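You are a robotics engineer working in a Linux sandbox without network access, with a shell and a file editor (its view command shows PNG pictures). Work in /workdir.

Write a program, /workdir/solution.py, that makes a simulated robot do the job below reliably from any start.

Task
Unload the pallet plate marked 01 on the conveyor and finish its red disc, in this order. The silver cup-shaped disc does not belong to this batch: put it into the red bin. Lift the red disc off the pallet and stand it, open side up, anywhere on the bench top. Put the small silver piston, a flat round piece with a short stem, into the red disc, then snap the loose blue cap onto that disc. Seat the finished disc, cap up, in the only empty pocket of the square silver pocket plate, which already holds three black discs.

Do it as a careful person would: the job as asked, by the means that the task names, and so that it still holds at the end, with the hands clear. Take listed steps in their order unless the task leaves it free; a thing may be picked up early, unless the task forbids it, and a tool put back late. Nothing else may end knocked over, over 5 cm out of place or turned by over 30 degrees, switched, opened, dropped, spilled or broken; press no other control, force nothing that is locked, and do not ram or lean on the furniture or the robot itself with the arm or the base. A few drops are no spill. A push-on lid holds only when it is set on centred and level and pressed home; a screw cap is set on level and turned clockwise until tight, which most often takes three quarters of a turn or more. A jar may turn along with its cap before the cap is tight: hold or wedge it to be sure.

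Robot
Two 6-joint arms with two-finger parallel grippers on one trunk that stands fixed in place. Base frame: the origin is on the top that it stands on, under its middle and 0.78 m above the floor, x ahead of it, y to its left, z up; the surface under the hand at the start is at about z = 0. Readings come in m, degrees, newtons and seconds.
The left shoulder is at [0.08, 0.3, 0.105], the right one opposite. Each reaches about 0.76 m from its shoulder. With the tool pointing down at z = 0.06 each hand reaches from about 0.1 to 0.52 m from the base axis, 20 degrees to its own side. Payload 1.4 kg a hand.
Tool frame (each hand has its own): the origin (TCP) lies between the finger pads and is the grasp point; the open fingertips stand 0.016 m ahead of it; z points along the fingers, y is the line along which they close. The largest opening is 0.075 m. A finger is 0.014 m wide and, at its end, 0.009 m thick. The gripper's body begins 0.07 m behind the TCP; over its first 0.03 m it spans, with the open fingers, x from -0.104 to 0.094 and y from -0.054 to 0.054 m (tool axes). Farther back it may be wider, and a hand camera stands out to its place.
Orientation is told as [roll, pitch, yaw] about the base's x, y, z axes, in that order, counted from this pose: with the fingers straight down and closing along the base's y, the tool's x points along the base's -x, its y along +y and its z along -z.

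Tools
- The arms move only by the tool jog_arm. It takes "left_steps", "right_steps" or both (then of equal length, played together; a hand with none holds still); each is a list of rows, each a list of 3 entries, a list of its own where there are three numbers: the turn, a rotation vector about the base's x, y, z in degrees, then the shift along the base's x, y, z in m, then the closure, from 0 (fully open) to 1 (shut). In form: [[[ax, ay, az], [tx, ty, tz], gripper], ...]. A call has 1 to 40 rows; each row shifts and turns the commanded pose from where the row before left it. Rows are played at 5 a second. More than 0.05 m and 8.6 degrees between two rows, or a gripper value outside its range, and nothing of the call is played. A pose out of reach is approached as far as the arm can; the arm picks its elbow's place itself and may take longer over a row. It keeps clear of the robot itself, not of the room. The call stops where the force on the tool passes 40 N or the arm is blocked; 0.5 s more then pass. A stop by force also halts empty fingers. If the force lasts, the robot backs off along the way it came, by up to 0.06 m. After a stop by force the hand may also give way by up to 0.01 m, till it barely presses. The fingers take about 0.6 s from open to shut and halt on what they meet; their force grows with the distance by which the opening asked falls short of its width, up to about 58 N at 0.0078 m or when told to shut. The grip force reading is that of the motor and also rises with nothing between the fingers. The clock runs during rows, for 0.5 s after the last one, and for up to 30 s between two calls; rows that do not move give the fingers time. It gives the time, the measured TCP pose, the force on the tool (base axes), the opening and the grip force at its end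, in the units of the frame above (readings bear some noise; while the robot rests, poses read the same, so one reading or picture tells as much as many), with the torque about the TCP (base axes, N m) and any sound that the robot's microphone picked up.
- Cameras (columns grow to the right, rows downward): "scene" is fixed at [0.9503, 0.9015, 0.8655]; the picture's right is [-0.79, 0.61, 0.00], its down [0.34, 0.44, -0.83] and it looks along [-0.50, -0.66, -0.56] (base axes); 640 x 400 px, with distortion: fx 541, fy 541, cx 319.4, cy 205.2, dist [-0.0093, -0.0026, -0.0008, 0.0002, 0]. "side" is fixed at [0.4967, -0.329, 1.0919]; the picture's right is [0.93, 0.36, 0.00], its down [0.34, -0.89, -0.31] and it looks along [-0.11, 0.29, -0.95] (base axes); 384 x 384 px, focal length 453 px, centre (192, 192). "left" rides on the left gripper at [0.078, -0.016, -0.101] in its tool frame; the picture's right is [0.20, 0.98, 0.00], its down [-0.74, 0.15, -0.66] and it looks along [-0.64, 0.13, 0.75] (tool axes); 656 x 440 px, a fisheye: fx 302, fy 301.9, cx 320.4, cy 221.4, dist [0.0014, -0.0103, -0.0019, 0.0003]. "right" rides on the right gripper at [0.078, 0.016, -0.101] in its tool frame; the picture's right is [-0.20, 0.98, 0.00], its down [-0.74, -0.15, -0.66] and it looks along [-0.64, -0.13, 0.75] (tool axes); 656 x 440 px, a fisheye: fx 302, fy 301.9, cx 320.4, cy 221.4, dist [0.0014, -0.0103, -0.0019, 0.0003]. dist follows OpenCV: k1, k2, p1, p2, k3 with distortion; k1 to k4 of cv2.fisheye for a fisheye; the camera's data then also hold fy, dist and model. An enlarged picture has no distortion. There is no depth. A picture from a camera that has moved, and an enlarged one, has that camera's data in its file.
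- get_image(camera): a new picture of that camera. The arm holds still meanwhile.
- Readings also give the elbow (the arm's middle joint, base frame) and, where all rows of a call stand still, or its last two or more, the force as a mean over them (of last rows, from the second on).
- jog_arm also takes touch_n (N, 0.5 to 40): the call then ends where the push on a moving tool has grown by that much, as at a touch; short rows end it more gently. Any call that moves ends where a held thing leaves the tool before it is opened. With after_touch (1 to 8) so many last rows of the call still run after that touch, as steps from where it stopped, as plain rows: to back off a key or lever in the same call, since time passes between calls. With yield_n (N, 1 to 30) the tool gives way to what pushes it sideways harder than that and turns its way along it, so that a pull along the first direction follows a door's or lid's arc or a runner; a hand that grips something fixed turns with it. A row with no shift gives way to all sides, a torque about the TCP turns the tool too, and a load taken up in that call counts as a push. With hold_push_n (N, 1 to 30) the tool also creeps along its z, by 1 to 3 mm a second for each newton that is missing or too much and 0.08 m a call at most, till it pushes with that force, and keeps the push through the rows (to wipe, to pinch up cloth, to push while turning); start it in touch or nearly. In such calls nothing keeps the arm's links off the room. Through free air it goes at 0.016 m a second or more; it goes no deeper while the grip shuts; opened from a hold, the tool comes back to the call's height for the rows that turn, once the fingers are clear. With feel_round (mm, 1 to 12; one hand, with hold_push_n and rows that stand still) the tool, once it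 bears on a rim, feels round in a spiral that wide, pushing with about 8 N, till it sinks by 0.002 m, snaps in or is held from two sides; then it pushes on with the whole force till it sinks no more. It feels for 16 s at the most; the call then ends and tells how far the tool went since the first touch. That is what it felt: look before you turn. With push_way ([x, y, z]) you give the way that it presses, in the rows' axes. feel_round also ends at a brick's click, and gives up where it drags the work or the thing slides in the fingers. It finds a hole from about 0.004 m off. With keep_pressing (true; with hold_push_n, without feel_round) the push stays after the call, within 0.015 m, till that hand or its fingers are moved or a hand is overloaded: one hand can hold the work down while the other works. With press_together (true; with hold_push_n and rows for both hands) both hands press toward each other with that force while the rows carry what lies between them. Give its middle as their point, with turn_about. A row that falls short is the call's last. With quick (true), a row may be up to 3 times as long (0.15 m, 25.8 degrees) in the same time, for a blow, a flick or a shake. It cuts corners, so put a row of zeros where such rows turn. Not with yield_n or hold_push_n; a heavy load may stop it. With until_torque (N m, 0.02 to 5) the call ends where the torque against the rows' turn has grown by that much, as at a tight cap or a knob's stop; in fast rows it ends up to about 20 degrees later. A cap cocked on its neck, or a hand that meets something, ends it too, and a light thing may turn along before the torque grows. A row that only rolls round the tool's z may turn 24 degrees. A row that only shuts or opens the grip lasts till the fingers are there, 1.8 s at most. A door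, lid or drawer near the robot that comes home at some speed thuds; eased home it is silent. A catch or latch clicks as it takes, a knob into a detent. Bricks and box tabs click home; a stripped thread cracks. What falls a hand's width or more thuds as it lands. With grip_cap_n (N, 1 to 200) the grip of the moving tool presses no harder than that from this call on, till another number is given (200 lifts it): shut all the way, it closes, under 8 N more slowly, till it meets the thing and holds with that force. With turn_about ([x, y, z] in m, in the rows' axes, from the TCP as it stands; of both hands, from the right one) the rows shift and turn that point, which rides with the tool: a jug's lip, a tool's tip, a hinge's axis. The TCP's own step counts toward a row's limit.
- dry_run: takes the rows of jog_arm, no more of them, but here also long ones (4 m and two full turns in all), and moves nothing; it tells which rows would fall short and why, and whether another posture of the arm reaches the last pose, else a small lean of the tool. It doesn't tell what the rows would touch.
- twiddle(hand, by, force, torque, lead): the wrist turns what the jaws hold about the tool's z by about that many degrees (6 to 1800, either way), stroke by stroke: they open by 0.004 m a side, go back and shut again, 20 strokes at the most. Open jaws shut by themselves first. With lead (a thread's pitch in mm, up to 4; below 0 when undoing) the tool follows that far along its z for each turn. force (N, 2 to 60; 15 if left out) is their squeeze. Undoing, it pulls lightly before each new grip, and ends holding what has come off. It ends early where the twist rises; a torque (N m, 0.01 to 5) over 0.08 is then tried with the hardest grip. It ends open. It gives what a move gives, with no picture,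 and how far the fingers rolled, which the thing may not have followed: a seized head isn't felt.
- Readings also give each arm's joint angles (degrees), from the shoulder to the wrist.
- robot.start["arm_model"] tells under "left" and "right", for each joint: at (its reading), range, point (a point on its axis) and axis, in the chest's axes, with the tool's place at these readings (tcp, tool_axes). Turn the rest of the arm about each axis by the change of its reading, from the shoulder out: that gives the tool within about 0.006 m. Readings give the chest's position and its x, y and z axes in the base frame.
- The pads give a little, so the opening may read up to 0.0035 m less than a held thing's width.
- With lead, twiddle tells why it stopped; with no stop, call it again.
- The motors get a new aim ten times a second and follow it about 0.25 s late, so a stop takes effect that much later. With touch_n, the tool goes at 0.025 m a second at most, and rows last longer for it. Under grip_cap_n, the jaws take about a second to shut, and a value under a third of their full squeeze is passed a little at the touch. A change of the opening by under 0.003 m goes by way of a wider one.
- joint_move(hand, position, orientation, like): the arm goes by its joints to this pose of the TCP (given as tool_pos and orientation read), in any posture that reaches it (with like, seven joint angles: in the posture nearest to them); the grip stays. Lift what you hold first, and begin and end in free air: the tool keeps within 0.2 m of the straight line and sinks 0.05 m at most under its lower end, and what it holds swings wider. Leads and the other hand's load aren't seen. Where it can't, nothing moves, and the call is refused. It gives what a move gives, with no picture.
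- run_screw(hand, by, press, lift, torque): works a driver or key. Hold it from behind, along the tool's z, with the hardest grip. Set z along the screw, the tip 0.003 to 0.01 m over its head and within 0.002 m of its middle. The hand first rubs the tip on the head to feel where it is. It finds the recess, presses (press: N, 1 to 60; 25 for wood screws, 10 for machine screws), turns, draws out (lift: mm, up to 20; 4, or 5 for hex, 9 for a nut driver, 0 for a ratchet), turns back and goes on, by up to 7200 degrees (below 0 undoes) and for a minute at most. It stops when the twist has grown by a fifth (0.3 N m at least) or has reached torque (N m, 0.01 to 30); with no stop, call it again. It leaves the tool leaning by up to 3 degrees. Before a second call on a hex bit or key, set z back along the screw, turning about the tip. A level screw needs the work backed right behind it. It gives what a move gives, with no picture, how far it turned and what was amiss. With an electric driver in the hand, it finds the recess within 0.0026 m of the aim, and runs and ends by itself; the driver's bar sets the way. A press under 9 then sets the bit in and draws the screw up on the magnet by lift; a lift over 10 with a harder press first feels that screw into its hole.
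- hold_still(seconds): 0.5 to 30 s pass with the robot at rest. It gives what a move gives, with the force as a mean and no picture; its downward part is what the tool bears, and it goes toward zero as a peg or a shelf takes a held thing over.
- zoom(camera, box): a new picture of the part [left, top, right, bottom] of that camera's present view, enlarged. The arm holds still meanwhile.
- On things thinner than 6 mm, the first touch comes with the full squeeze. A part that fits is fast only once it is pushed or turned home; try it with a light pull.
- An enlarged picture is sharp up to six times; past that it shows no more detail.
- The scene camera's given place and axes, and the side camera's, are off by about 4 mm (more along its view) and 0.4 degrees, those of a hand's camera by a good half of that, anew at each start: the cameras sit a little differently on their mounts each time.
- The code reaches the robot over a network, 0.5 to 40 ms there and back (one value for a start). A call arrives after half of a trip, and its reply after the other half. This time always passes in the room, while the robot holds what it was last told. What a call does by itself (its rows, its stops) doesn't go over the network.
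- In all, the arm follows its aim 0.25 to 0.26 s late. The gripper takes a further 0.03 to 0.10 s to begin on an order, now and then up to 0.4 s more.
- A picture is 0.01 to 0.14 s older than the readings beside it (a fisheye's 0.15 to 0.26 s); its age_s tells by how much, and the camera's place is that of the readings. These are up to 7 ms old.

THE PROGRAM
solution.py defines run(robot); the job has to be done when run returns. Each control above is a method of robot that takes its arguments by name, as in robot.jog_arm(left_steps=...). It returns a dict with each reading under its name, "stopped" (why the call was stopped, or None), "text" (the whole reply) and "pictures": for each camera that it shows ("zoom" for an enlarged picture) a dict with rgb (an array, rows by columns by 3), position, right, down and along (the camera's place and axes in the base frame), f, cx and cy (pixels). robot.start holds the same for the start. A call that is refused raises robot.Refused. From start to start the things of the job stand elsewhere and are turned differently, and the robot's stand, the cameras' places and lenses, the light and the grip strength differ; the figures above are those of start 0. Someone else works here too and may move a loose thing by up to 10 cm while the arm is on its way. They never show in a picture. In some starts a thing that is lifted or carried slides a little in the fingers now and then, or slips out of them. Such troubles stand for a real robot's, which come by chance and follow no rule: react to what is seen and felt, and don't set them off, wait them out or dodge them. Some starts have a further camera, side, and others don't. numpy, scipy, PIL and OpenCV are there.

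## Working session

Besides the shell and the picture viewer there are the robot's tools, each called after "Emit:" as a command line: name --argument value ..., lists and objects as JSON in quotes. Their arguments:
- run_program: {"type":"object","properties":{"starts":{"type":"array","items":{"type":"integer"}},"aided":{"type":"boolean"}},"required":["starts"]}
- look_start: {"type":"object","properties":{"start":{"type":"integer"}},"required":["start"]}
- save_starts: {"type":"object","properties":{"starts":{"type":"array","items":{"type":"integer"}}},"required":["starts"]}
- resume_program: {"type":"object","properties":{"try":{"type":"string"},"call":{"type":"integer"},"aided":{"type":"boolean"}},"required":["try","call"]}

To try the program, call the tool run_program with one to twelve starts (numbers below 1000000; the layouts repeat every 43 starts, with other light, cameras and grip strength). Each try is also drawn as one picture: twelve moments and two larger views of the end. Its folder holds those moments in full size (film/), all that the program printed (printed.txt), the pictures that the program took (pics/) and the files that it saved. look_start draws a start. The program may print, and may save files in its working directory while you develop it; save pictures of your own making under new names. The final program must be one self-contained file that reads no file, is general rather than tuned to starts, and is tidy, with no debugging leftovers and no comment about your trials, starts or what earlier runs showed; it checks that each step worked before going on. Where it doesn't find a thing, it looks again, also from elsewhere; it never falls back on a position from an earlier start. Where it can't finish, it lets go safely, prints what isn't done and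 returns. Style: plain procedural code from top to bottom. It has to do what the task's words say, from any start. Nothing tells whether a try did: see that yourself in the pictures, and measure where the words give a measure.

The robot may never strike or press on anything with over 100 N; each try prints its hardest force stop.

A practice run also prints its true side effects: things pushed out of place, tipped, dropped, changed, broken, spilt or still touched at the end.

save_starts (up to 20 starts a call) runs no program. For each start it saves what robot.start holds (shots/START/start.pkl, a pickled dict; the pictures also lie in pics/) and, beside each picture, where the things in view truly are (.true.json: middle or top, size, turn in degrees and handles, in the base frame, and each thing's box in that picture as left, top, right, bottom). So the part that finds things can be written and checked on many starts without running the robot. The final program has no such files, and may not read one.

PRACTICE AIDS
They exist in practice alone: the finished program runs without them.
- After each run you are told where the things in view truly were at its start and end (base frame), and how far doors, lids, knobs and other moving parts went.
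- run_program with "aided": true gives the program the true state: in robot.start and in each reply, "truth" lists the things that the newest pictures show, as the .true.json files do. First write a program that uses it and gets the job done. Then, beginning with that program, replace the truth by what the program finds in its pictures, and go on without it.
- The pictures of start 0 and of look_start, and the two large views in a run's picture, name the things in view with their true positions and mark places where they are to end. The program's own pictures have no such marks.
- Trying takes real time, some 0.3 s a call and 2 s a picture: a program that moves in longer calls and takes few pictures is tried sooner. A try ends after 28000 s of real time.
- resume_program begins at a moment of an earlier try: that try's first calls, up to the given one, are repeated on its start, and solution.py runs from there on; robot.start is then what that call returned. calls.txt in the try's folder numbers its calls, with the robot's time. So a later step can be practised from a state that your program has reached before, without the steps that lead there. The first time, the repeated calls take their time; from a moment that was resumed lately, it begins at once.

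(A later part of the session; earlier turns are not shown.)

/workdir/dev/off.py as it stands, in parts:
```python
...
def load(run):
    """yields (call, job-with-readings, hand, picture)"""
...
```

```bash
cd /workdir && for s in 20; do echo == $s; awk '/insert_piston/{f=1} f' runs/028_start$s/out.txt | cut -c1-200 | sed 's/the force on the tool changed by as much as was asked.*/touch/' | head -120; done
```

```text
== 20
71 ===== insert_piston
73 plan right 15 [0, 15] 0.265 0.102 
75 confirm right piston [125.9, 124.2, -0.1] [(0.72, [122.0, 126.0, 0.0])]
76    fit r piston 0.841 [122.0, 126.7, -2.2] ax [1.8, -0.2] d [0.2, 0.2, -2.2] err [6, 5, -2] 0
76      -> [122.8, 126.2, -0.6] offset [0.0, 0.5, 0.0, -0.4, 0.3, -0.6, 0.7]
78 plan right 15 [0, 15] 0.287 0.125 
81    fit r piston 0.857 [121.5, 126.4, 0.4] ax [1.1, 0.4] d [-1.3, 0.2, 1.0] err [6, 4, 0] 0
81      -> [121.7, 126.4, 0.1] offset [0.0, 0.5, 0.0, -0.4, 0.3, -0.6, 0.8]
83       # stopped in row 5 (right hand): touch
84       # stopped in row 5 (right hand): touch
85       # stopped in row 6 (right hand): touch
85 touch at 12.395
85 BUMP piston
87 ===== insert_piston
89       # left hand would fall short: row 9 (row 9: the arm would meet the robot's body; short by 0.015 m and 0.0 degrees; no clear posture reaches the last pose from here; it does with the tool turn
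90 plan left 10 [0, 0] 0.164 0.053 BLOCKED
92 plan left 15 [-45, 0] 0.253 0.173 
94 confirm left piston [121.7, 126.4, 0.1] [(0.87, [124.0, 121.0, 0.0])]
95    fit l piston 0.932 [125.5, 124.5, 2.9] ax [1.3, -1.7] d [1.1, 3.3, 2.9] err [10, 2, 3] 0
95      -> [125.1, 125.3, 0.6] offset [0.0, -0.6, 0.0, 0.6, -1.4, 1.0, 1.2]
97 plan left 15 [-45, 0] 0.254 0.174 
100    fit l piston 0.943 [125.5, 125.1, 0.3] ax [-0.2, -0.5] d [0.4, -0.2, -0.2] err [9, 2, 0] 0
100      -> [125.4, 125.2, 0.1] offset [0.0, -0.6, 0.0, 0.6, -1.5, 1.0, 1.2]
102       # stopped in row 18 (left hand): touch
102 touch at -0.939
109 gripped piston 0.007 [2.2, 0.0, 25.2]
112 plan left 35 [0] 0.2 0.08 
114 confirm left red disc [434.2, 152.8, 0.5] [(0.99, [435.0, 152.0, 0.0])]
115    fit l red disc 0.977 [434.8, 152.8, 0.7] ax [0.3, -0.5] d [-0.7, 1.0, 0.3] err [6, 8, 1] 0
115      -> [436.4, 151.0, 0.1] offset [0.0, -0.4, 0.0, 0.5, -1.8, 0.7, 1.1]
117    fit l held piston 0.946 [436.1, 154.0, 58.6] ax [1.7, 0.0] d [1.0, 2.5, 1.7] err [7, 6, 1] 1
117    fit l red disc 0.975 [436.1, 150.7, -0.5] ax [0.3, -0.2] d [-0.3, -0.4, -0.6] err [7, 6, 0] 0
117      -> [436.9, 150.2, -0.1] offset [0.0, -0.4, 0.0, 0.5, -1.9, 0.7, 1.1]
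117 line up [0.2, 3.4, 58.8] lean 1.407
120 hooked [8.7, -3.6, -0.4]
122       # stopped in row 4 (left hand): touch
123       # stopped in row 5 (left hand): touch
124 tip_piston_in sunk 5.443
124    TRUE [('disc', [0.262, -0.296, 0.016], 0), ('disc', [0.436, 0.143, 0.013], 0), ('piston', [0.434, 0.144, 0.028], 20)]
126 opened 0.007
130 plan left 15 [0] 0.081 0.081 
132 confirm left red disc [436.9, 150.2, -0.1] []
133    fit l red disc 0.879 [444.3, 148.0, 0.1] ax [-0.7, 0.5] d [7.4, -2.2, 0.2] err [8, 5, 0] 0
133      -> [443.9, 148.2, -0.0] offset [0.0, -0.4, 0.0, 0.5, -1.8, 0.7, 1.1]
134 plan left 15 [0] 0.083 0.083 
134 inside 0.966 -0.064 -0.065
134    TRUE [('disc', [0.262, -0.296, 0.016], 0), ('disc', [0.436, 0.143, 0.013], 0), ('piston', [0.434, 0.143, 0.028], 21)]
134 ===== insert_piston
135 plan left 15 [0] 0.083 0.083 
137 confirm left red disc [443.9, 148.2, -0.0] []
138    fit l red disc 0.902 [443.5, 148.2, 0.2] ax [-0.7, 0.3] d [-0.4, 0.0, 0.2] err [7, 5, 0] 0
138      -> [441.5, 149.2, -0.1] offset [0.0, -0.5, 0.0, 0.6, -1.5, 0.7, 1.1]
139 plan left 15 [0] 0.082 0.082 
139 inside 0.961 -0.064 -0.065
139    TRUE [('disc', [0.262, -0.296, 0.016], 0), ('disc', [0.436, 0.143, 0.013], 0), ('piston', [0.434, 0.143, 0.028], 21)]
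141 confirm left piston None [(0.71, [471.0, 140.0, 0.0]), (0.52, [115.0, -87.0, 0.0])]
142    fit l piston 0.341 [508.6, 135.5, -26.0] ax [-0.9, 5.4] d [38.1, -4.6, -26.0] err [75, -7, -40] 21
143    fit l piston 0.0 [114.9, -49.8, 29.9] ax [0.0, 0.0] d [-0.2, 36.8, 29.9] err [-319, -193, 16] 21
144 confirm right piston None [(0.54, [532.0, -108.0, 0.0])]
145    fit r piston 0.284 [444.4, -159.7, 66.7] ax [16.1, -7.3] d [-87.1, -52.1, 66.7] err [10, -303, 53] 21
147 confirm left piston None [(0.76, [457.0, 134.0, 0.0]), (0.54, [328.0, 646.0, 0.0])]
148    fit l piston 0.602 [438.8, 142.9, 17.2] ax [-6.8, 2.2] d [-18.2, 8.5, 17.2] err [5, 0, 3] 21
148      -> [426.0, 148.6, 6.3] offset [0.0, -0.6, 0.0, 1.6, -0.5, 1.3, 1.1]
152 plan left 15 [0, 0] 0.161 0.079 
154 confirm left piston [426.0, 148.6, 6.3] [(0.62, [442.0, 152.0, 0.0])]
155    fit l piston 0.716 [433.0, 154.2, 14.8] ax [-5.4, 4.7] d [-9.0, 2.2, 14.8] err [-1, 11, 1] 21
155      -> [429.8, 153.8, 3.6] offset [0.0, 0.7, 0.0, 2.1, -0.9, 0.9, 1.1]
157 plan left 15 [0, 0] 0.162 0.08 
160    fit l piston 0.636 [428.3, 154.0, 7.2] ax [-3.6, 7.0] d [-1.5, 0.3, 3.6] err [-6, 11, -7] 21
160      -> [425.6, 155.8, 1.6] offset [0.0, 1.4, 0.0, 2.4, -0.9, 1.1, 1.1]
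162       # stopped in row 22 (left hand): touch
162 touch at -3.284
166 gripped piston 0.006 [4.7, -0.0, 25.7]
169 plan left 35 [0] 0.202 0.082 
171 confirm left red disc [441.5, 149.2, -0.1] []
172    fit l red disc 0.091 [457.9, 152.4, 6.7] ax [0.2, -2.0] d [16.4, 3.2, 6.7] err [13, 10, -76] 1
174 confirm left red disc None []
175 confirm right red disc None []
177 confirm left red disc None []
178 confirm right red disc None []
180 confirm left red disc None []
181 confirm right red disc None []
182       # right hand out of reach, approached as far as the arm can: row 3 (row 3: joint 4 at its end (1 is at the shoulder); short by 0.008 m and 5.0 degrees)
183 confirm left red disc None []
184 confirm right red disc None []
185       # right hand out of reach, approached as far as the arm can: row 3 (row 3: joint 4 at its end (1 is at the shoulder); short by 0.023 m and 6.0 degrees)
186 confirm left red disc None []
187 confirm right red disc None [(-0.33, [294.0, 395.0, 67.0])]
188    fit r red disc 0.295 [286.8, 375.9, 75.3] ax [6.6, 2.2] d [-7.3, -18.8, 8.8] err [10, 24, -13] 12
190 confirm left red disc None []
191 confirm right red disc None []
193 confirm left red disc None [(0.0, [146.0, -15.0, 0.0])]
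194    fit l red disc 0.391 [103.1, 83.2, 151.2] ax [-0.4, -10.9] d [-42.5, 98.3, 151.2] err [13, 10, -16] 8
195 confirm right red disc None []
196       # right hand out of reach, approached as far as the arm can: row 8 (row 8: joint 4 at its end (1 is at the shoulder); short by 0.019 m and 5.0 degrees)
197 confirm left red disc None []
198 confirm right red disc None []
200 confirm left red disc None []
201 confirm right red disc None []
201 spot [372.0, -16.0, 0.0]
203       # heard: thud | stopped in row 10 (left hand): the held thing left the tool; the commanded pose is now the measured one
204 LOST piston 0.0
204 ===== insert_piston
206 confirm left red disc None []
207 confirm right red disc None []
209 confirm left red disc None []
210 confirm right red disc None []
212 confirm left red disc None []
213 confirm right red disc None [(0.99, [125.0, 303.0, -0.0])]
214    fit r red disc 0.371 [125.8, 303.4, 1.5] ax [-3.7, 3.7] d [0.7, 0.1, 1.9] err [9, 0, 6] 90
215    fit r tipped red disc 0.855 [135.1, 315.1, 10.4] ax [-48.8, -30.0] d [9.9, 11.8, 10.8] err [18, 12, 14] 90
215    face False 88.595
217 real 474.003 cpu 53.387
```

View /workdir/runs/028_start20/film.png

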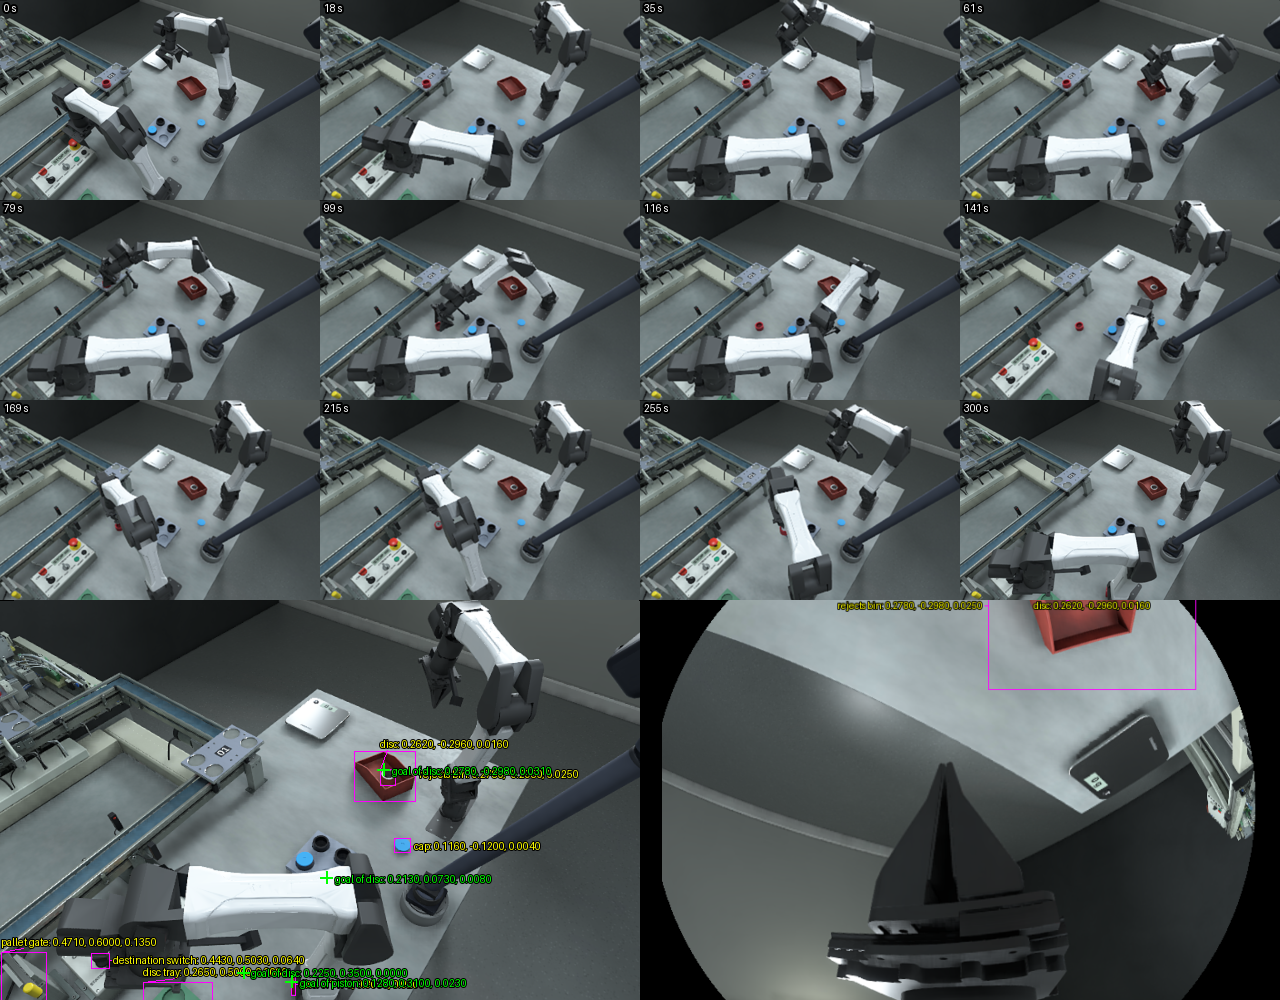

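```bash
cd /workdir && cat dev/calls.py; python dev/calls.py 028_start20 116-127;  python dev/calls.py 028_start20 79-86
```

```text
import sys,pickle,glob,numpy as np
L,EX=pickle.load(open(sorted(glob.glob('/workdir/runs/'+sys.argv[1]+'*'))[0]+'/log.pkl','rb'))
a,b=map(int,sys.argv[2].split('-'))
for c in range(a,b+1):
    n,k,r=L[c]
    if n!='jog_arm': print(c,n); continue
    for h in ('left','right'):
        if h+'_steps' in k:
            S=k[h+'_steps']; print(c,h[0],len(S),'by',(np.sum([s[1] for s in S],0)*1e3).round(1).tolist(),'turn %.0f'%np.linalg.norm(np.sum([s[0] for s in S],0)),'g%.1f'%(75*(1-S[-1][2])),{x:y for x,y in k.items() if 'steps' not in x and x!='turn_about'},(np.array(r[h+'_tool_pos'])*1e3).round(1).tolist(),r[h+'_orientation'],'F',r[h+'_force'],'w%.1f'%(1e3*r[h+'_gripper_width']),r[h+'_finger_force'],(r['stopped'] or '')[:18])
116 l 4 by [0.1, 0.0, -24.6] turn 0 g0.0 {'touch_n': 14} [426.0, 154.0, 80.9] [-0.8, -13.4, -22.3] F [-0.2, 0.2, 0.6] w6.7 31.7 
117 zoom
118 l 5 by [-2.8, -2.7, -31.4] turn 21 g0.0 {'touch_n': 14} [423.4, 150.9, 47.0] [0.3, -34.3, -22.8] F [3.8, -0.9, 0.6] w6.7 32.4 
119 l 2 by [-0.1, 0.3, 1.7] turn 0 g0.0 {'touch_n': 14} [423.7, 150.9, 48.1] [0.3, -34.6, -22.6] F [2.5, -0.9, -0.7] w6.7 31.9 
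120 l 15 by [-0.0, 0.0, -13.0] turn 0 g0.0 {'touch_n': 6} [427.4, 149.5, 40.7] [0.5, -35.9, -22.6] F [-0.8, 0.1, 4.7] w6.7 31.7 
121 l 12 by [-9.3, 3.6, -1.0] turn 0 g0.0 {} [419.6, 152.4, 38.4] [0.5, -36.0, -22.6] F [3.7, -0.8, 0.0] w6.7 32.0 
122 l 6 by [-1.9, 0.7, -1.0] turn 20 g0.0 {'touch_n': 6} [425.4, 150.7, 39.8] [0.5, -27.9, -22.6] F [-0.7, 0.2, 0.8] w6.7 31.9 stopped in row 4 (
123 l 5 by [-0.0, 0.0, -3.3] turn 0 g0.0 {'touch_n': 6} [426.2, 150.7, 38.8] [0.5, -28.2, -22.6] F [0.2, -0.8, 0.1] w6.7 31.5 stopped in row 5 (
124 l 4 by [-0.8, 0.0, -2.3] turn 0 g0.0 {'touch_n': 8} [427.3, 150.1, 37.9] [0.4, -28.6, -22.6] F [-3.3, 2.8, 1.3] w6.7 31.8 
125 l 5 by [0.0, 0.0, 0.0] turn 0 g12.0 {} [427.1, 150.1, 37.9] [0.4, -28.6, -22.6] F [-0.7, -0.2, 1.9] w12.4 0.1 
126 l 5 by [0.0, 0.0, 0.0] turn 0 g0.0 {} [427.2, 150.2, 37.4] [0.3, -28.5, -22.5] F [-2.6, 0.2, 0.2] w6.8 24.0 
127 l 5 by [0.0, 0.0, 0.0] turn 0 g12.0 {} [426.9, 149.5, 37.6] [0.5, -28.7, -22.7] F [-2.0, 0.5, 2.3] w11.7 0.2 
79 r 2 by [-0.0, 3.4, -1.8] turn 0 g17.0 {} [125.1, 123.5, 106.4] [-0.9, -15.0, 82.1] F [-0.6, -4.9, -1.9] w35.7 0.1 
80 r 7 by [-0.4, -0.7, -58.0] turn 0 g17.0 {'touch_n': 14} [125.4, 121.4, 49.3] [-1.0, -15.3, 82.4] F [-0.3, -0.2, 1.9] w16.8 0.1 
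81 zoom
82 r 3 by [-1.9, 1.6, -9.8] turn 0 g17.0 {'touch_n': 14} [123.5, 123.3, 39.8] [-1.0, -15.3, 82.7] F [0.4, -0.3, 1.6] w16.8 0.0 
83 r 22 by [0.0, 0.1, -21.0] turn 0 g17.0 {'touch_n': 6} [124.1, 123.5, 37.8] [-1.0, -15.4, 82.6] F [0.5, 1.3, 3.2] w16.8 0.1 stopped in row 5 (
84 r 20 by [-0.6, -0.1, -19.0] turn 0 g17.0 {'touch_n': 8} [124.2, 123.4, 37.8] [-1.0, -15.5, 82.6] F [-0.9, -3.6, 0.6] w16.8 0.1 stopped in row 5 (
85 r 20 by [-0.7, -0.0, -19.0] turn 0 g17.0 {'touch_n': 10} [124.0, 123.6, 37.8] [-1.0, -15.5, 82.7] F [0.2, -4.2, 0.6] w16.8 0.1 stopped in row 6 (
86 r 6 by [-0.0, -0.1, 30.0] turn 0 g17.0 {} [124.0, 124.9, 65.3] [-1.0, -15.3, 82.7] F [-0.1, -1.1, -1.9] w16.8 0.0 
```

```bash
cd /workdir && python dev/sum.py 02 | cut -c1-330; ls -la . dev | head -70; git log --oneline 2>/dev/null | head
```

```text
020_start28 10:DISCARD 43:STAND 56:thud 57:LOST-red 57:STAND | 84 calls 337s
020_start3 15:DISCARD 40:risk1.0 40:LOST-silver 40:DISCARD down | 70 calls 273s
021_start14 down 36:IT 37:turn 53:RECOVER 56:reach 64:IT 65:turn 82:RECOVER 88:IT 89:turn 105:RECOVER | 110 calls 367s
021_start4 down 38:IT 39:turn 53:RECOVER 59:IT 60:turn 69:RECOVER 75:IT 76:turn 91:RECOVER | 96 calls 301s
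022_start0 14:DISCARD 38:risk0.9 45:STAND down 70:INSERT 88:missed 91:INSERT tip9 134:SNAP down 176:SNAP cap5.4F pressT 221:SEAT down 266:SEAT pk[-0.8,-1.5,3.3] pk[-0.9,-1.5,5.5] pk[-0.8,-0.3,10.7] pk[-1.7,-1.5,3.3] down 340:SEAT pk[-0.7,-0.5,4.0] pk[-1.3,-0.7,3.6] pk[0.7,-0.1,11.3] pk[-0.3,-0.4,9.0] down | 413 calls 1116s
022_start12 10:DISCARD 31:risk1.1 41:STAND down 62:INSERT tip0 tip0 fee2 tip-0 tip7 154:SNAP cap6.0F pressT 191:SEAT 250:SEAT 314:SEAT | 379 calls 1253s
022_start28 10:DISCARD 31:thud 31:LOST-silver 31:DISCARD 45:risk1.5 92:DISCARD 104:risk1.3 | 202 calls 959s
022_start5 17:DISCARD 41:risk0.8 48:STAND down 72:INSERT tip8 116:SNAP 132:missed 135:SNAP cap3.9F pressT 183:SEAT pk[0.3,-0.2,-2.6] | 220 calls 581s
023_start48 | 103 calls 233s
023_start5 | 103 calls 227s
024_start0 14:DISCARD 38:risk1.0 45:STAND down 72:INSERT tip10 137:SNAP cap5.5F pressT 178:SEAT pk[0.2,0.3,-1.1] | 211 calls 674s
024_start1 12:DISCARD 37:risk1.0 44:STAND down 69:INSERT tip7 98:STOP(the force on the tool passed i) 106:SNAP 108:risk1.2 113:risk4.3 114:risk2.0 down cap6.1F pressT 194:SEAT 202:risk1.0 207:risk1.0 217:risk0.9 226:STOP(the force on the tool passed i) 229:STOP(the force on the tool passed i) pk[13.7,-4.2,37.7] pk[-1.0,-3.1,11.3
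024_start20 13:DISCARD 33:thud 33:LOST-silver 33:DISCARD 64:STAND 79:LOST-red 79:STAND 88:INSERT 99:INSERT tip9 166:SNAP cap6.0T 207:SEAT down 248:SEAT down 285:SEAT pk[0.2,0.1,5.0] down | 339 calls 1127s
024_start27 31:DISCARD 31:DISCARD 31:DISCARD | 33 calls 113s
024_start3 10:DISCARD 36:risk0.8 43:STAND 55:thud 55:LOST-red 55:STAND 65:INSERT 73:risk2.2 78:risk1.0 82:STOP(the force on the tool passed i) 83:STOP(the force on the tool passed i) 84:STOP(the force on the tool passed i) 85:STOP(the force on the tool passed i) 86:STOP(the force on the tool passed i) 87:STOP(the force on the to
024_start36 11:DISCARD 36:risk1.0 43:STAND down 66:INSERT tip9 108:SNAP 110:risk0.9 down 146:SNAP cap3.4F pressT 195:SEAT 200:risk1.1 202:risk1.3 208:risk1.3 218:risk1.3 pk[2.1,-1.1,-0.8] | 236 calls 752s
025_start1 down pk[1.7,0.9,2.8] pk[4.9,-1.1,4.1] pk[0.7,-0.2,1.7] pk[-0.6,1.3,3.5] pk[-0.5,-1.3,4.2] pk[3.5,0.7,3.5] pk[-1.6,-1.3,2.3] pk[-2.4,-0.2,4.3] | 146 calls 560s
025_start20 down pk[2.8,-3.5,-1.2] pk[2.4,-5.0,-1.1] pk[-0.2,-0.4,2.7] pk[4.0,-1.6,4.9] pk[-1.3,-1.0,3.0] pk[4.5,-1.4,2.3] pk[-5.3,2.0,2.3] pk[2.3,-3.1,3.1] | 141 calls 504s
026_start12 10:DISCARD 31:risk1.1 41:STAND down 64:INSERT tip0 tip-0 tip-0 tip0 tip0 down 157:INSERT tip6 196:SNAP cap3.4F centre pressT 250:SEAT pk[2.2,2.9,2.5] down 302:SEAT pk[1.0,-1.0,0.9] | 338 calls 885s
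026_start17 12:DISCARD 42:STAND down 63:INSERT tip7 105:SNAP cap7.1T 139:SEAT pk[0.7,0.9,2.5] | 176 calls 499s
026_start27 13:DISCARD 43:STAND down 65:INSERT 76:INSERT tip5 119:SNAP 121:risk1.4 cap6.0F pressT 183:SEAT pk[3.4,-0.6,0.8] | 218 calls 618s
026_start28 10:DISCARD 38:risk0.9 45:STAND down 69:INSERT tip7 114:SNAP cap7.0T 158:SEAT pk[2.0,-1.6,-0.2] | 193 calls 537s
026_start3 14:DISCARD 40:risk0.8 47:STAND down 68:INSERT 70:risk0.9 76:risk2.4 99:missed 102:INSERT 119:risk2.4 131:INSERT 148:risk1.5 150:BUMP-piston 151:INSERT 153:risk1.5 167:risk3.3 175:BUMP-piston | 177 calls 535s
026_start31 11:DISCARD 42:STAND down 63:INSERT 71:risk1.1 75:INSERT 82:risk1.1 86:INSERT 93:risk1.0 97:INSERT 104:risk0.9 | 109 calls 346s
026_start32 11:DISCARD 36:risk0.8 43:STAND 57:LOST-red 57:STAND 66:INSERT tip7 104:SNAP cap6.3T 146:SEAT pk[2.5,-0.4,2.7] | 183 calls 516s
026_start39 19:DISCARD 43:risk0.9 50:STAND down 73:INSERT blk blk blk blk blk blk blk blk blk blk blk blk blk blk blk blk 102:INSERT 106:reach 107:reach blk blk blk blk blk 129:reach 130:reach blk blk blk blk blk blk blk blk blk blk blk blk blk blk blk blk blk blk blk blk blk 166:INSERT 170:reach 171:reach blk blk blk blk blk bl
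027_start39 | 2 calls 81s
028_start20 18:DISCARD 50:STAND down 71:INSERT 85:BUMP-piston 87:INSERT blk tip5 134:INSERT 182:reach 185:reach 196:reach 203:thud 204:LOST-piston 204:INSERT | 217 calls 474s
028_start3 15:DISCARD 41:risk1.0 51:STAND down 72:INSERT 80:risk1.5 88:BUMP-piston 90:INSERT 98:risk1.9 114:BUMP-piston 116:INSERT 124:risk2.2 125:risk0.9 129:risk1.3 134:BUMP-piston 136:INSERT 138:risk1.5 143:risk2.1 145:risk1.2 149:risk1.5 164:BUMP-piston | 167 calls 340s
028_start31 10:DISCARD down 54:DISCARD 79:STAND down 100:INSERT 108:risk1.1 113:risk0.8 125:BUMP-piston 127:INSERT 134:risk1.1 139:risk1.0 146:BUMP-piston 148:INSERT 155:risk1.5 160:risk1.1 167:BUMP-piston 169:INSERT 176:risk1.2 181:risk1.0 182:reach 183:reach 184:reach 186:reach 187:reach 188:reach 190:reach 191:reach 191:BUMP-
028_start39 19:DISCARD 43:risk0.9 50:STAND down 74:INSERT blk blk blk blk blk blk blk 91:risk1.1 92:reach 93:reach blk blk blk blk blk blk blk blk blk blk blk blk blk blk blk blk blk blk blk blk blk blk blk blk blk blk blk blk blk 159:risk2.4 blk 164:risk2.4 176:reach 177:reach 179:reach 180:reach down 187:reach tip6 228:INSERT 
.:
total 120
drwxr-xr-x  9 agent agent  4096 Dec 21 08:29 .
drwxr-xr-x 22 root  root   4096 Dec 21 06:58 ..
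-rw-r--r--  1 agent agent   186 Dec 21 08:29 build.sh
drwxr-xr-x  2 agent agent  4096 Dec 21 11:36 dev
drwxr-xr-x  2 agent agent  4096 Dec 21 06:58 pics
drwxr-xr-x 58 agent agent  4096 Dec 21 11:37 runs
drwxr-xr-x 45 agent agent  4096 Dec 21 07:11 shots
-rw-r--r--  1 agent agent 78573 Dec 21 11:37 solution.py
drwxr-xr-x  2 agent agent  4096 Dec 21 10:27 src
drwxr-xr-x  3 agent agent  4096 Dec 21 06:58 start0
drwxr-xr-x  2 agent agent  4096 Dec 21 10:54 tmp

dev:
total 160
drwxr-xr-x 2 agent agent 4096 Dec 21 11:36 .
drwxr-xr-x 9 agent agent 4096 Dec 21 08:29 ..
-rw-r--r-- 1 agent agent 3653 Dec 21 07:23 cal.py
-rw-r--r-- 1 agent agent 1139 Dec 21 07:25 cal2.py
-rw-r--r-- 1 agent agent  733 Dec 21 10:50 calls.py
-rw-r--r-- 1 agent agent  620 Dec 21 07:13 cat.py
-rw-r--r-- 1 agent agent 1428 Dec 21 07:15 kin.py
-rw-r--r-- 1 agent agent  788 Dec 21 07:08 lay.py
-rw-r--r-- 1 agent agent  643 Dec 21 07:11 mont.py
-rw-r--r-- 1 agent agent  377 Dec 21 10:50 o.sh
-rw-r--r-- 1 agent agent 2671 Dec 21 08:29 off.py
-rw-r--r-- 1 agent agent 1266 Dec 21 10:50 ov.py
-rw-r--r-- 1 agent agent 1219 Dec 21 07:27 prof.py
-rw-r--r-- 1 agent agent 5542 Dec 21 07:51 see.py
-rw-r--r-- 1 agent agent  559 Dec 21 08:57 sub.py
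-rw-r--r-- 1 agent agent 1617 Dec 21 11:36 sum.py
-rw-r--r-- 1 agent agent  491 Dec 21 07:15 t1.py
-rw-r--r-- 1 agent agent  970 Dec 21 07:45 t2.py
-rw-r--r-- 1 agent agent  740 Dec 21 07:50 t3.py
-rw-r--r-- 1 agent agent  436 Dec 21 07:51 t4.py
-rw-r--r-- 1 agent agent  660 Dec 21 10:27 t5.py
-rw-r--r-- 1 agent agent 1370 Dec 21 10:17 t6.py
-rw-r--r-- 1 agent agent 1683 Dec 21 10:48 t7.py
-rw-r--r-- 1 agent agent 1178 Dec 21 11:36 t8.py
-rw-r--r-- 1 agent agent 3818 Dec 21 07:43 unwrap.py
-rw-r--r-- 1 agent agent 1450 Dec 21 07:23 vis.py
-rw-r--r-- 1 agent agent 1177 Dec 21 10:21 x1.py
-rw-r--r-- 1 agent agent 1341 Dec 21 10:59 x10.py
-rw-r--r-- 1 agent agent 1264 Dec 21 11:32 x11.py
-rw-r--r-- 1 agent agent  969 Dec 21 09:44 x2.py
-rw-r--r-- 1 agent agent 1931 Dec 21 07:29 x3.py
-rw-r--r-- 1 agent agent 1258 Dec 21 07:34 x4.py
-rw-r--r-- 1 agent agent  759 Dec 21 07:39 x5.py
-rw-r--r-- 1 agent agent 1076 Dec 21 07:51 x6.py
-rw-r--r-- 1 agent agent 1927 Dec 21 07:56 x7.py
-rw-r--r-- 1 agent agent 2309 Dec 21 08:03 x8.py
-rw-r--r-- 1 agent agent  705 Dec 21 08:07 x9.py
-rw-r--r-- 1 agent agent 4443 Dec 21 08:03 xlib.py
```

```bash
cd /workdir && sed -n '/insert_piston/,/snap_cap/p' runs/026_start12/out.txt | cut -c1-200 | sed 's/the force on the tool changed by as much as was asked.*/touch/' | sed -n 12,48p; python dev/calls.py 026_start12 84-100 | cut -c1-170
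```

```text
84 plan right 35 [0] 0.183 
86 confirm right red disc [160.6, -0.9, 0.6] [(0.97, [163.0, 0.0, 1.0])]
87    fit r red disc 0.97 [163.0, 0.9, -0.0] ax [-0.3, -0.4] d [-0.1, 0.7, -1.2] err [-8, -7, 0] 0
87      -> [162.3, -0.2, -0.1] offset [0.0, 0.4, 0.0, 1.0, 1.6, 2.0, -1.3]
90    fit r held piston 1.0 [160.3, 1.0, 57.8] ax [0.8, 1.3] d [-0.8, 0.4, 2.4] err [-10, -9, 0] 1
90    fit r red disc 0.966 [161.8, -0.5, -0.3] ax [-0.0, 0.1] d [-0.5, -0.3, -0.2] err [-9, -8, 0] 0
90      -> [161.9, -0.1, -0.1] offset [0.0, 0.4, 0.0, 0.9, 1.5, 2.0, -1.3]
90 line up [-0.8, 0.8, 58.1] lean 1.446
95       # stopped in row 4 (right hand): touch
96       # stopped in row 6 (right hand): touch
97       # stopped in row 6 (right hand): touch
97 tip_piston_in sunk 0.345
97    TRUE [('disc', [0.396, -0.174, 0.016], 0), ('disc', [0.17, 0.007, 0.013], 0), ('piston', [0.17, 0.005, 0.033], 2)]
100    fit r held piston 1.0 [161.0, 0.3, 55.6] ax [0.3, 0.6] d [-0.0, -0.2, 0.0] err [-10, -8, 1] 1
100    fit r red disc 0.992 [160.9, -0.9, -0.1] ax [-0.0, 0.2] d [-1.0, -0.8, 0.0] err [-9, -8, 0] 0
100      -> [160.8, -0.5, -0.0] offset [0.0, 0.3, 0.0, 0.9, 1.5, 2.0, -1.3]
100 line up [1.0, 0.6, 55.3] lean 0.475
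107       # stopped in row 4 (right hand): touch
108       # stopped in row 4 (right hand): touch
109       # stopped in row 5 (right hand): touch
109 tip_piston_in sunk -0.027
109    TRUE [('disc', [0.396, -0.174, 0.016], 0), ('disc', [0.17, 0.006, 0.013], 0), ('piston', [0.169, 0.005, 0.033], 3)]
112    fit r held piston 0.983 [159.2, -0.3, 56.1] ax [-0.1, -0.5] d [-0.1, -0.2, 0.2] err [-11, -7, 0] 2
112    fit r red disc 0.983 [159.4, -1.4, -0.3] ax [-0.1, 0.1] d [-1.5, -1.0, -0.3] err [-11, -7, 0] 0
112      -> [159.3, -1.1, -0.1] offset [0.0, 0.3, 0.0, 0.9, 1.5, 1.9, -1.3]
112 line up [0.5, 0.7, 56.2] lean 0.0
118       # stopped in row 4 (right hand): touch
119       # stopped in row 5 (right hand): touch
120       # stopped in row 7 (right hand): touch
120 tip_piston_in sunk -0.316
120    TRUE [('disc', [0.396, -0.174, 0.016], 0), ('disc', [0.17, 0.006, 0.013], 0), ('piston', [0.167, 0.005, 0.033], 2)]
123    fit r held piston 0.983 [158.3, -0.9, 55.0] ax [0.6, -0.0] d [-0.1, -0.0, -0.1] err [-10, -8, 1] 2
123    fit r red disc 0.992 [159.9, -2.7, 0.3] ax [0.1, 0.0] d [0.6, -1.6, 0.4] err [-9, -8, 0] 0
123      -> [160.0, -2.7, 0.1] offset [0.0, 0.3, 0.0, 0.9, 1.5, 1.9, -1.3]
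123 line up [-0.7, 1.3, 54.3] lean 0.198
130       # stopped in row 3 (right hand): touch
131       # stopped in row 4 (right hand): touch
84 dry_run
85 r 4 by [-15.3, -86.6, -1.4] turn 2 g0.0 {} [156.6, 6.3, 112.3] [2.7, -17.3, 69.9] F [1.1, 3.5, 1.6] w6.6 32.9 
86 get_image
87 zoom
88 r 4 by [2.2, 4.6, -25.9] turn 0 g0.0 {'touch_n': 14} [156.8, 11.5, 87.6] [2.4, -17.7, 70.2] F [0.6, 2.6, 1.3] w6.6 33.1 
89 r 2 by [1.3, -0.4, -0.8] turn 0 g0.0 {'touch_n': 14} [158.3, 11.0, 86.8] [2.4, -17.7, 70.0] F [1.0, 1.8, 0.7] w6.6 32.7 
90 zoom
91 r 5 by [-0.1, -3.0, -23.0] turn 22 g0.0 {'touch_n': 14} [158.7, 7.5, 63.5] [2.8, -38.9, 69.7] F [0.4, 1.9, 0.0] w6.6 32.8 
92 r 2 by [-1.4, -2.1, -5.7] turn 0 g0.0 {'touch_n': 14} [157.6, 6.0, 58.2] [2.8, -38.9, 69.8] F [0.2, 1.4, 2.1] w6.6 32.9 
93 r 9 by [-2.6, -7.6, 0.0] turn 0 g0.0 {} [155.0, -0.2, 58.2] [2.9, -39.4, 69.7] F [0.6, 2.7, 0.3] w6.6 33.0 
94 r 10 by [-0.6, -1.9, -4.0] turn 20 g0.0 {'touch_n': 6} [157.6, 6.8, 53.5] [2.5, -19.9, 70.0] F [-0.2, -2.4, 0.6] w6.6 32.5 
95 r 8 by [0.0, 0.1, -6.7] turn 0 g0.0 {'touch_n': 6} [157.3, 6.7, 53.7] [2.5, -20.1, 70.1] F [-0.1, 2.6, 2.6] w6.6 33.0 stopped in row 4 (
96 r 8 by [0.3, 0.2, -6.9] turn 0 g0.0 {'touch_n': 8} [156.8, 6.7, 53.6] [2.5, -20.1, 70.2] F [1.3, 2.3, 4.7] w6.6 32.4 stopped in row 6 (
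97 r 8 by [0.8, 0.2, -6.8] turn 0 g0.0 {'touch_n': 10} [157.1, 6.9, 53.5] [2.4, -20.0, 70.0] F [1.4, 4.1, 2.8] w6.7 33.3 stopped in row 6 (
98 r 5 by [-0.0, -0.1, 6.0] turn 0 g0.0 {} [156.1, 5.6, 57.3] [2.4, -19.2, 70.1] F [1.2, -1.2, -1.3] w6.6 32.6 
99 r 4 by [2.8, 4.2, 26.6] turn 0 g0.0 {'touch_n': 14} [158.9, 9.9, 84.2] [2.4, -19.3, 70.0] F [-1.1, -0.7, -1.9] w6.6 33.1 
100 zoom
```

```bash
cd /workdir && cat dev/off.py dev/x10.py dev/x2.py; python - <<'E'
import json
t=json.load(open([f for f in __import__('glob').glob('/workdir/shots/20/pics/*scene*.true.json')][0]))
t=t if isinstance(t,list) else t.get('things',t)
for x in t:
    if x['name'] in('piston','cap','disc'): print(x)
E
```

```text
import pickle,glob,json,os,time,sys
for _f in sorted(glob.glob('/workdir/src/p*.py')): exec(compile(open(_f).read(),_f,'exec'))
def say(*a): pass
def keep(*a,**k): pass
def truth(s):
    T={}
    for f in glob.glob(f'/workdir/shots/{s%43}/pics/*.true.json'):
        for t in json.load(open(f))['things']:
            p=np.array(t.get('centre',t.get('top'))); n=t['name']
            if n=='piston': T['piston']=p*FLAT
            if 'second pocket' in n: T['pocket']=p; T['cap']=p*FLAT+[-.097,-.193,0]
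            if n=='rejects bin': T['bin']=p*FLAT; T['binyaw']=t['yaw']
            if n=='disc' and p[2]>.1: T.setdefault('d',[]).append(p*FLAT+.149*UP)
    d=sorted(T.pop('d'),key=lambda p:p[1]); T['silver']=d[0]; T['red']=d[-1]
    return T
def load(run):
    """yields (call, job-with-readings, hand, picture)"""
    L=pickle.load(open(run+'/log.pkl','rb')); L,EX=L if isinstance(L,tuple) else (L,[]); files=sorted(glob.glob(run+'/pics/*.png')); st=dict(L[0][2]); st['pictures']=dict(st['pictures'])
    if 'arm_model' not in st: st=pickle.load(open(f"/workdir/shots/{int(run.split('start')[1])%43}/start.pkl",'rb'))
    else:
        for c in HANDS: st['pictures'][c]=dict(st['pictures'][c],rgb=cv2.imread(run+f'/pics/000_{c}.png')[:,:,::-1])
    job=new_job(SimpleNamespace(start=st)); files=[f for f in files if not os.path.basename(f).startswith('000_')]; out=[]; i=0
    for n,(name,k,r) in enumerate(L):
        if n==0: continue
        job.readings.update({a:b for a,b in r.items() if a.startswith(('left','right'))})
        if name in('get_image','zoom'):
            f=files[i]; i+=1
            if k['camera'] in HANDS:
                pic=dict(list(r['pictures'].values())[0],rgb=cv2.imread(f)[:,:,::-1].copy())
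                v=make_view(job,k['camera'],pic); v.call=n; v.file=f; v.truth=r.get('truth'); out.append(v)
    return job,out,L,EX
def wide(v):
    v.slopes=slopes_of(v.rgb,1.1); v.bare=bare_bench(v); return v
def tile(ims,cols,out,sc=1):
    ims=[cv2.resize(i,None,fx=sc,fy=sc,interpolation=cv2.INTER_AREA) if sc!=1 else i for i in ims]
    H=max(i.shape[0] for i in ims);W=max(i.shape[1] for i in ims)
    ims=[cv2.copyMakeBorder(i,0,H-i.shape[0],0,W-i.shape[1],0) for i in ims]
    while len(ims)%cols: ims.append(np.zeros_like(ims[0]))
    cv2.imwrite('/workdir/tmp/'+out,np.vstack([np.hstack(ims[i:i+cols]) for i in range(0,len(ims),cols)]))
def mm(v): return np.round(np.asarray(v)*1e3).astype(int).tolist()
def wide(v):
    v.slopes=slopes_of(v.rgb,1.1); v.bare=bare_bench(v); v.colour=channels(v.rgb,1.0); v.colour-=np.median(v.colour[(v.bare if v.bare.any() else v.usable)>0],0); return v
def show(*a,**k): pass
def tru(*a): pass

def run(robot):
    job = new_job(robot)
    search(job, ["red disc on the pallet", "pocket"], least=2)
    find_pallet(job)
    if not stand_red_disc(job): free_hands(job); stand_red_disc(job)
    find(job, "pocket", DISC_GRIP)
    if not (fetch(job, "red disc", FINISHED_GRIP, "pocket") and bring(job, "pocket")): return
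    hand, axis = job.held.hand, tipped_axis(job)
    ahead = facing(pose(job, hand)[1]); side = np.cross(UP, ahead)
    trials = [(0, 0), (3, 0), (-3, 0), (0, 2), (0, -2), (2, 3), (-2, -3), (0, 0)]
    for n, (a, s) in enumerate(trials):
        say('--- error', a, s)
        if not line_up(job, "pocket", 0.036, 0.003, axis=axis):
            say('line up failed')
            if not holding(job): return
        tip_disc_in(job, axis, MM * (a * ahead + s * side))
        if not holding(job): return
        close_view(job, hand, job.places["pocket"] + 0.01 * UP, 0.04)
        r = _RB[0].L[-1][2].get('truth') or []
        say('   TRUE', [(t['name'][:12], t.get('centre', t.get('top')), t.get('tilt')) for t in r if 'pocket' in t['name'] or t['name'] == 'disc' and t['size'][2] > .024 and t['centre'][2] < .1])
        if n < len(trials) - 1: raise_by(job, hand, 0.022, step=0.003)
    release(job, 0.004)
    close_view(job, hand, job.places["pocket"] + 0.01 * UP, 0.04)
    tru('disc')
    back_out(job, hand)


def run(robot):
    job = new_job(robot)
    search(job, ["red disc on the pallet", "bin", "pocket"], least=2)
    find_pallet(job)
    stand_red_disc(job)
    for k in range(3):
        say('===== tip it')
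        job.tipped["red disc"] = -UP
        plan = choose_turn(job, "red disc")
        say('turn', plan.hand, plan.tilt, plan.end)
        del job.tipped["red disc"]
        sight(job, plan.hand, "red disc", plan.axes[0])
        take(job, plan, "red disc", DISC_GRIP)
        hand = plan.hand
        pos, axes = pose(job, hand)
        spot, axes = work_spot(job, hand, plan.end, [])
        travel(job, hand, hover_over(spot, axes), axes)
        move(job, hand, hover_over(spot, axes) - [0.06, 0.02, 0.0][k] * UP, axes)
        job.held = None
        squeeze(job, hand, 0.075)
        say('===== recover')
        job.places["red disc"] = spot
        back_out(job, hand)
        say('found', bool(find(job, "red disc", DISC_GRIP)))
        tru('disc')
{'name': 'disc', 'centre': [0.564, -0.065, 0.161], 'size': [0.04, 0.04, 0.025], 'yaw': 0.0, 'tilt': 0, 'foot_top_z': [0.149, 0.174], 'box': [239, 132, 257, 149]}
{'name': 'disc', 'centre': [0.564, 0.061, 0.161], 'size': [0.04, 0.04, 0.025], 'yaw': 0.0, 'tilt': 0, 'foot_top_z': [0.149, 0.174], 'box': [204, 159, 222, 177]}
{'name': 'piston', 'centre': [0.116, 0.122, 0.008], 'size': [0.029, 0.029, 0.016], 'yaw': 100.0, 'tilt': 0, 'foot_top_z': [0.0, 0.016], 'box': [343, 312, 356, 324]}
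{'name': 'cap', 'centre': [0.279, 0.073, 0.031], 'size': [0.04, 0.04, 0.008], 'yaw': 0.0, 'tilt': 0, 'foot_top_z': [0.027, 0.035], 'box': [296, 252, 313, 266]}
{'name': 'disc', 'centre': [0.279, 0.073, 0.019], 'size': [0.04, 0.04, 0.022], 'yaw': 0.0, 'tilt': 0, 'foot_top_z': [0.008, 0.031], 'box': [296, 261, 313, 271]}
```

```bash
cd /workdir && ls runs/026_start17; for s in 17 28 32; do n=$(grep -m1 'line up' runs/026_start$s/out.txt | cut -d' ' -f1); grep -m1 'line up' runs/026_start$s/out.txt; python dev/calls.py 026_start$s $((n-1))-$((n+9)) | cut -c1-150; done; grep -n -A22 'def tip_piston_in' runs/026_start17/solution.py
```

```text
calls.txt
film
film.png
log.pkl
out.txt
pics
printed.txt
solution.py
89 line up [-0.2, -1.5, 54.0] lean 0.723
88 r 4 by [0.7, -3.4, -29.5] turn 0 g0.0 {'touch_n': 14} [225.8, -3.0, 80.9] [0.6, -17.0, 60.7] F [-0.9, 0.7, 1.0] w6.3 32.7 
89 zoom
90 r 4 by [-2.0, -3.1, -19.1] turn 21 g0.0 {'touch_n': 14} [224.3, -6.1, 59.5] [1.2, -37.8, 60.8] F [1.7, 2.4, 1.1] w6.3 33.5 
91 r 2 by [-0.3, -0.0, 1.5] turn 0 g0.0 {'touch_n': 14} [223.8, -5.7, 61.7] [1.2, -38.2, 60.8] F [0.7, 0.6, -0.9] w6.3 33.5 
92 r 2 by [-1.4, -3.2, -5.9] turn 0 g0.0 {'touch_n': 14} [222.0, -10.6, 55.4] [1.2, -37.8, 60.7] F [1.1, 3.0, -0.8] w6.3 33.3 
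93 r 2 by [0.3, 1.1, 0.3] turn 0 g0.0 {'touch_n': 14} [221.7, -9.3, 55.6] [1.2, -37.8, 60.8] F [-1.3, -2.6, -0.8] w6.3 33.2 
94 r 9 by [-4.0, -6.9, 0.0] turn 0 g0.0 {} [219.5, -14.6, 56.4] [1.2, -38.1, 60.7] F [1.2, 1.7, 0.4] w6.3 33.5 
95 r 10 by [-1.0, -1.7, -4.0] turn 20 g0.0 {'touch_n': 6} [222.8, -8.4, 50.4] [1.4, -18.8, 60.9] F [-0.7, -2.0, -1.3] w6.3 33.0 
96 r 7 by [-0.0, 0.0, -5.2] turn 0 g0.0 {'touch_n': 6} [222.2, -9.2, 45.6] [1.4, -18.5, 60.9] F [0.6, 0.1, 1.0] w6.3 33.5 
97 r 5 by [0.0, 0.0, 0.0] turn 0 g12.0 {} [222.5, -9.2, 45.5] [1.4, -18.5, 60.8] F [-0.4, -2.1, 0.0] w12.4 0.0 
98 r 5 by [0.0, 0.0, 0.0] turn 0 g0.0 {} [222.8, -9.1, 45.2] [1.3, -18.5, 60.8] F [0.6, 0.0, 0.2] w0.0 40.4 
95 line up [1.6, -2.4, 57.1] lean 0.778
94 l 4 by [2.3, -2.4, -24.2] turn 0 g0.0 {'touch_n': 14} [232.9, -44.5, 83.3] [-0.7, -23.9, -61.3] F [-0.9, 0.4, 0.9] w6.4 47.1 
95 zoom
96 l 5 by [-2.2, 3.3, -28.7] turn 21 g0.0 {'touch_n': 14} [230.8, -39.7, 53.0] [-1.3, -44.6, -60.8] F [2.1, -2.8, 0.4] w6.4 46.8 
97 l 2 by [-0.0, -1.0, 1.0] turn 0 g0.0 {'touch_n': 14} [230.3, -40.2, 52.9] [-1.3, -44.6, -60.9] F [-0.8, 2.1, 0.5] w6.4 47.1 
98 l 2 by [0.3, -0.7, 1.1] turn 0 g0.0 {'touch_n': 14} [231.1, -42.2, 55.4] [-1.3, -45.0, -60.9] F [0.2, 0.5, 0.0] w6.4 47.7 
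99 l 2 by [-0.2, 0.6, -0.5] turn 0 g0.0 {'touch_n': 14} [231.1, -42.2, 55.4] [-1.3, -45.0, -60.9] F [-0.1, 0.5, -0.1] w6.4 47.6 
100 l 2 by [-0.2, 0.6, -0.5] turn 0 g0.0 {'touch_n': 14} [230.3, -41.5, 54.1] [-1.2, -44.8, -60.9] F [0.9, -0.8, 1.4] w6.4 47.4 
101 l 2 by [-0.9, 2.8, -5.5] turn 0 g0.0 {'touch_n': 14} [229.9, -37.8, 47.5] [-1.2, -44.7, -60.8] F [0.1, -0.5, 1.0] w6.4 46.7 
102 l 2 by [-0.3, -0.6, 0.7] turn 0 g0.0 {'touch_n': 14} [228.9, -38.2, 47.8] [-1.2, -44.7, -61.0] F [-0.4, 1.1, 0.0] w6.4 47.5 
103 l 10 by [-3.6, 7.1, 0.0] turn 0 g0.0 {} [226.4, -32.9, 48.2] [-1.2, -44.8, -61.0] F [1.3, -2.6, 0.7] w6.4 46.8 
104 l 10 by [-0.9, 1.8, -4.0] turn 20 g0.0 {'touch_n': 6} [229.9, -37.9, 45.2] [0.0, -25.5, -61.8] F [-1.6, 3.4, -0.1] w6.4 47.6 
89 line up [1.6, -0.8, 56.7] lean 2.585
88 l 4 by [3.0, -0.6, -26.1] turn 0 g0.0 {'touch_n': 14} [317.4, 181.7, 81.7] [0.3, -11.5, -24.7] F [-0.2, -0.6, 0.0] w6.4 33.6 
89 zoom
90 l 5 by [-5.9, 2.3, -24.0] turn 23 g0.0 {'touch_n': 14} [311.4, 184.2, 55.2] [1.2, -33.5, -25.3] F [1.5, -1.5, 1.5] w6.4 33.5 
91 l 2 by [0.1, -0.1, 1.6] turn 0 g0.0 {'touch_n': 14} [311.4, 184.1, 56.3] [1.2, -33.8, -25.0] F [1.6, -0.1, 0.7] w6.4 33.6 
92 l 2 by [-2.5, 1.1, -4.5] turn 0 g0.0 {'touch_n': 14} [309.2, 185.2, 52.2] [1.2, -33.8, -25.0] F [1.7, 0.1, 0.5] w6.4 33.4 
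93 l 10 by [-7.3, 3.4, 0.0] turn 0 g0.0 {} [304.3, 187.5, 53.9] [1.2, -34.4, -25.0] F [2.5, -0.5, 1.5] w6.4 33.4 
94 l 10 by [-1.8, 0.8, -4.0] turn 20 g0.0 {'touch_n': 6} [309.8, 184.5, 47.7] [1.2, -14.5, -25.0] F [-3.9, 1.6, -1.5] w6.4 33.1 
95 l 6 by [-0.0, 0.0, -4.6] turn 0 g0.0 {'touch_n': 6} [309.5, 185.6, 42.7] [1.2, -14.0, -24.8] F [-2.5, 0.9, -1.0] w6.4 33.3 
96 l 5 by [0.0, 0.0, 0.0] turn 0 g12.0 {} [309.3, 185.0, 42.6] [1.2, -14.0, -24.9] F [-3.1, 1.1, -0.9] w11.2 0.0 
97 l 5 by [0.0, 0.0, 0.0] turn 0 g0.0 {} [309.6, 185.3, 42.7] [1.0, -14.1, -24.7] F [-1.6, 0.7, -0.7] w0.0 5.2 
98 l 6 by [0.1, -0.0, 27.9] turn 0 g0.0 {} [310.7, 185.7, 69.5] [1.0, -14.2, -24.6] F [0.3, 0.5, -0.6] w0.0 5.0 
1333:def tip_piston_in(job):
1334-    """Dip the piston's near edge into the bore, draw it against the near wall, and level it about that edge."""
1335-    hand = job.held.hand
1336-    ahead, axis = facing(pose(job, hand)[1]), tipped_axis(job)
1337-    rim = job.places["red disc"] + 0.025 * UP
1338-    side = np.cross(UP, ahead)
1339-    reach = 0.0145 * np.cross(side, axis)
1340-    carry_to(job, rim - 0.008 * ahead + 0.004 * UP + reach, axis)
1341-    carry_to(job, rim - 0.011 * ahead - 0.002 * UP + reach, axis)
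1342-    shift(job, hand, -0.008 * ahead, step=0.001)
1343-    if holding(job):
1344-        edge = held_pose(job)[0] - reach - pose(job, hand)[0]
1345-        shift(job, hand, -0.002 * ahead - 0.004 * UP, np.radians(PISTON_GRIP.tipping) * side, step=0.0005,
1346-              turn_about=edge.tolist(), touch_n=6)
1347-    if holding(job) and sunk(job) < 0.006:
1348-        lower(job, hand, 0.007 - sunk(job), clear=0.002)
1349-
1350-
1351-def leave_bore(job, hand):
1352-    """Let the piston slide down. The fingers have little room at the bore, so they leave it shut if they can."""
1353-    job.held = None
1354-    squeeze(job, hand, 0.012)
1355-    squeeze(job, hand, 0)
```

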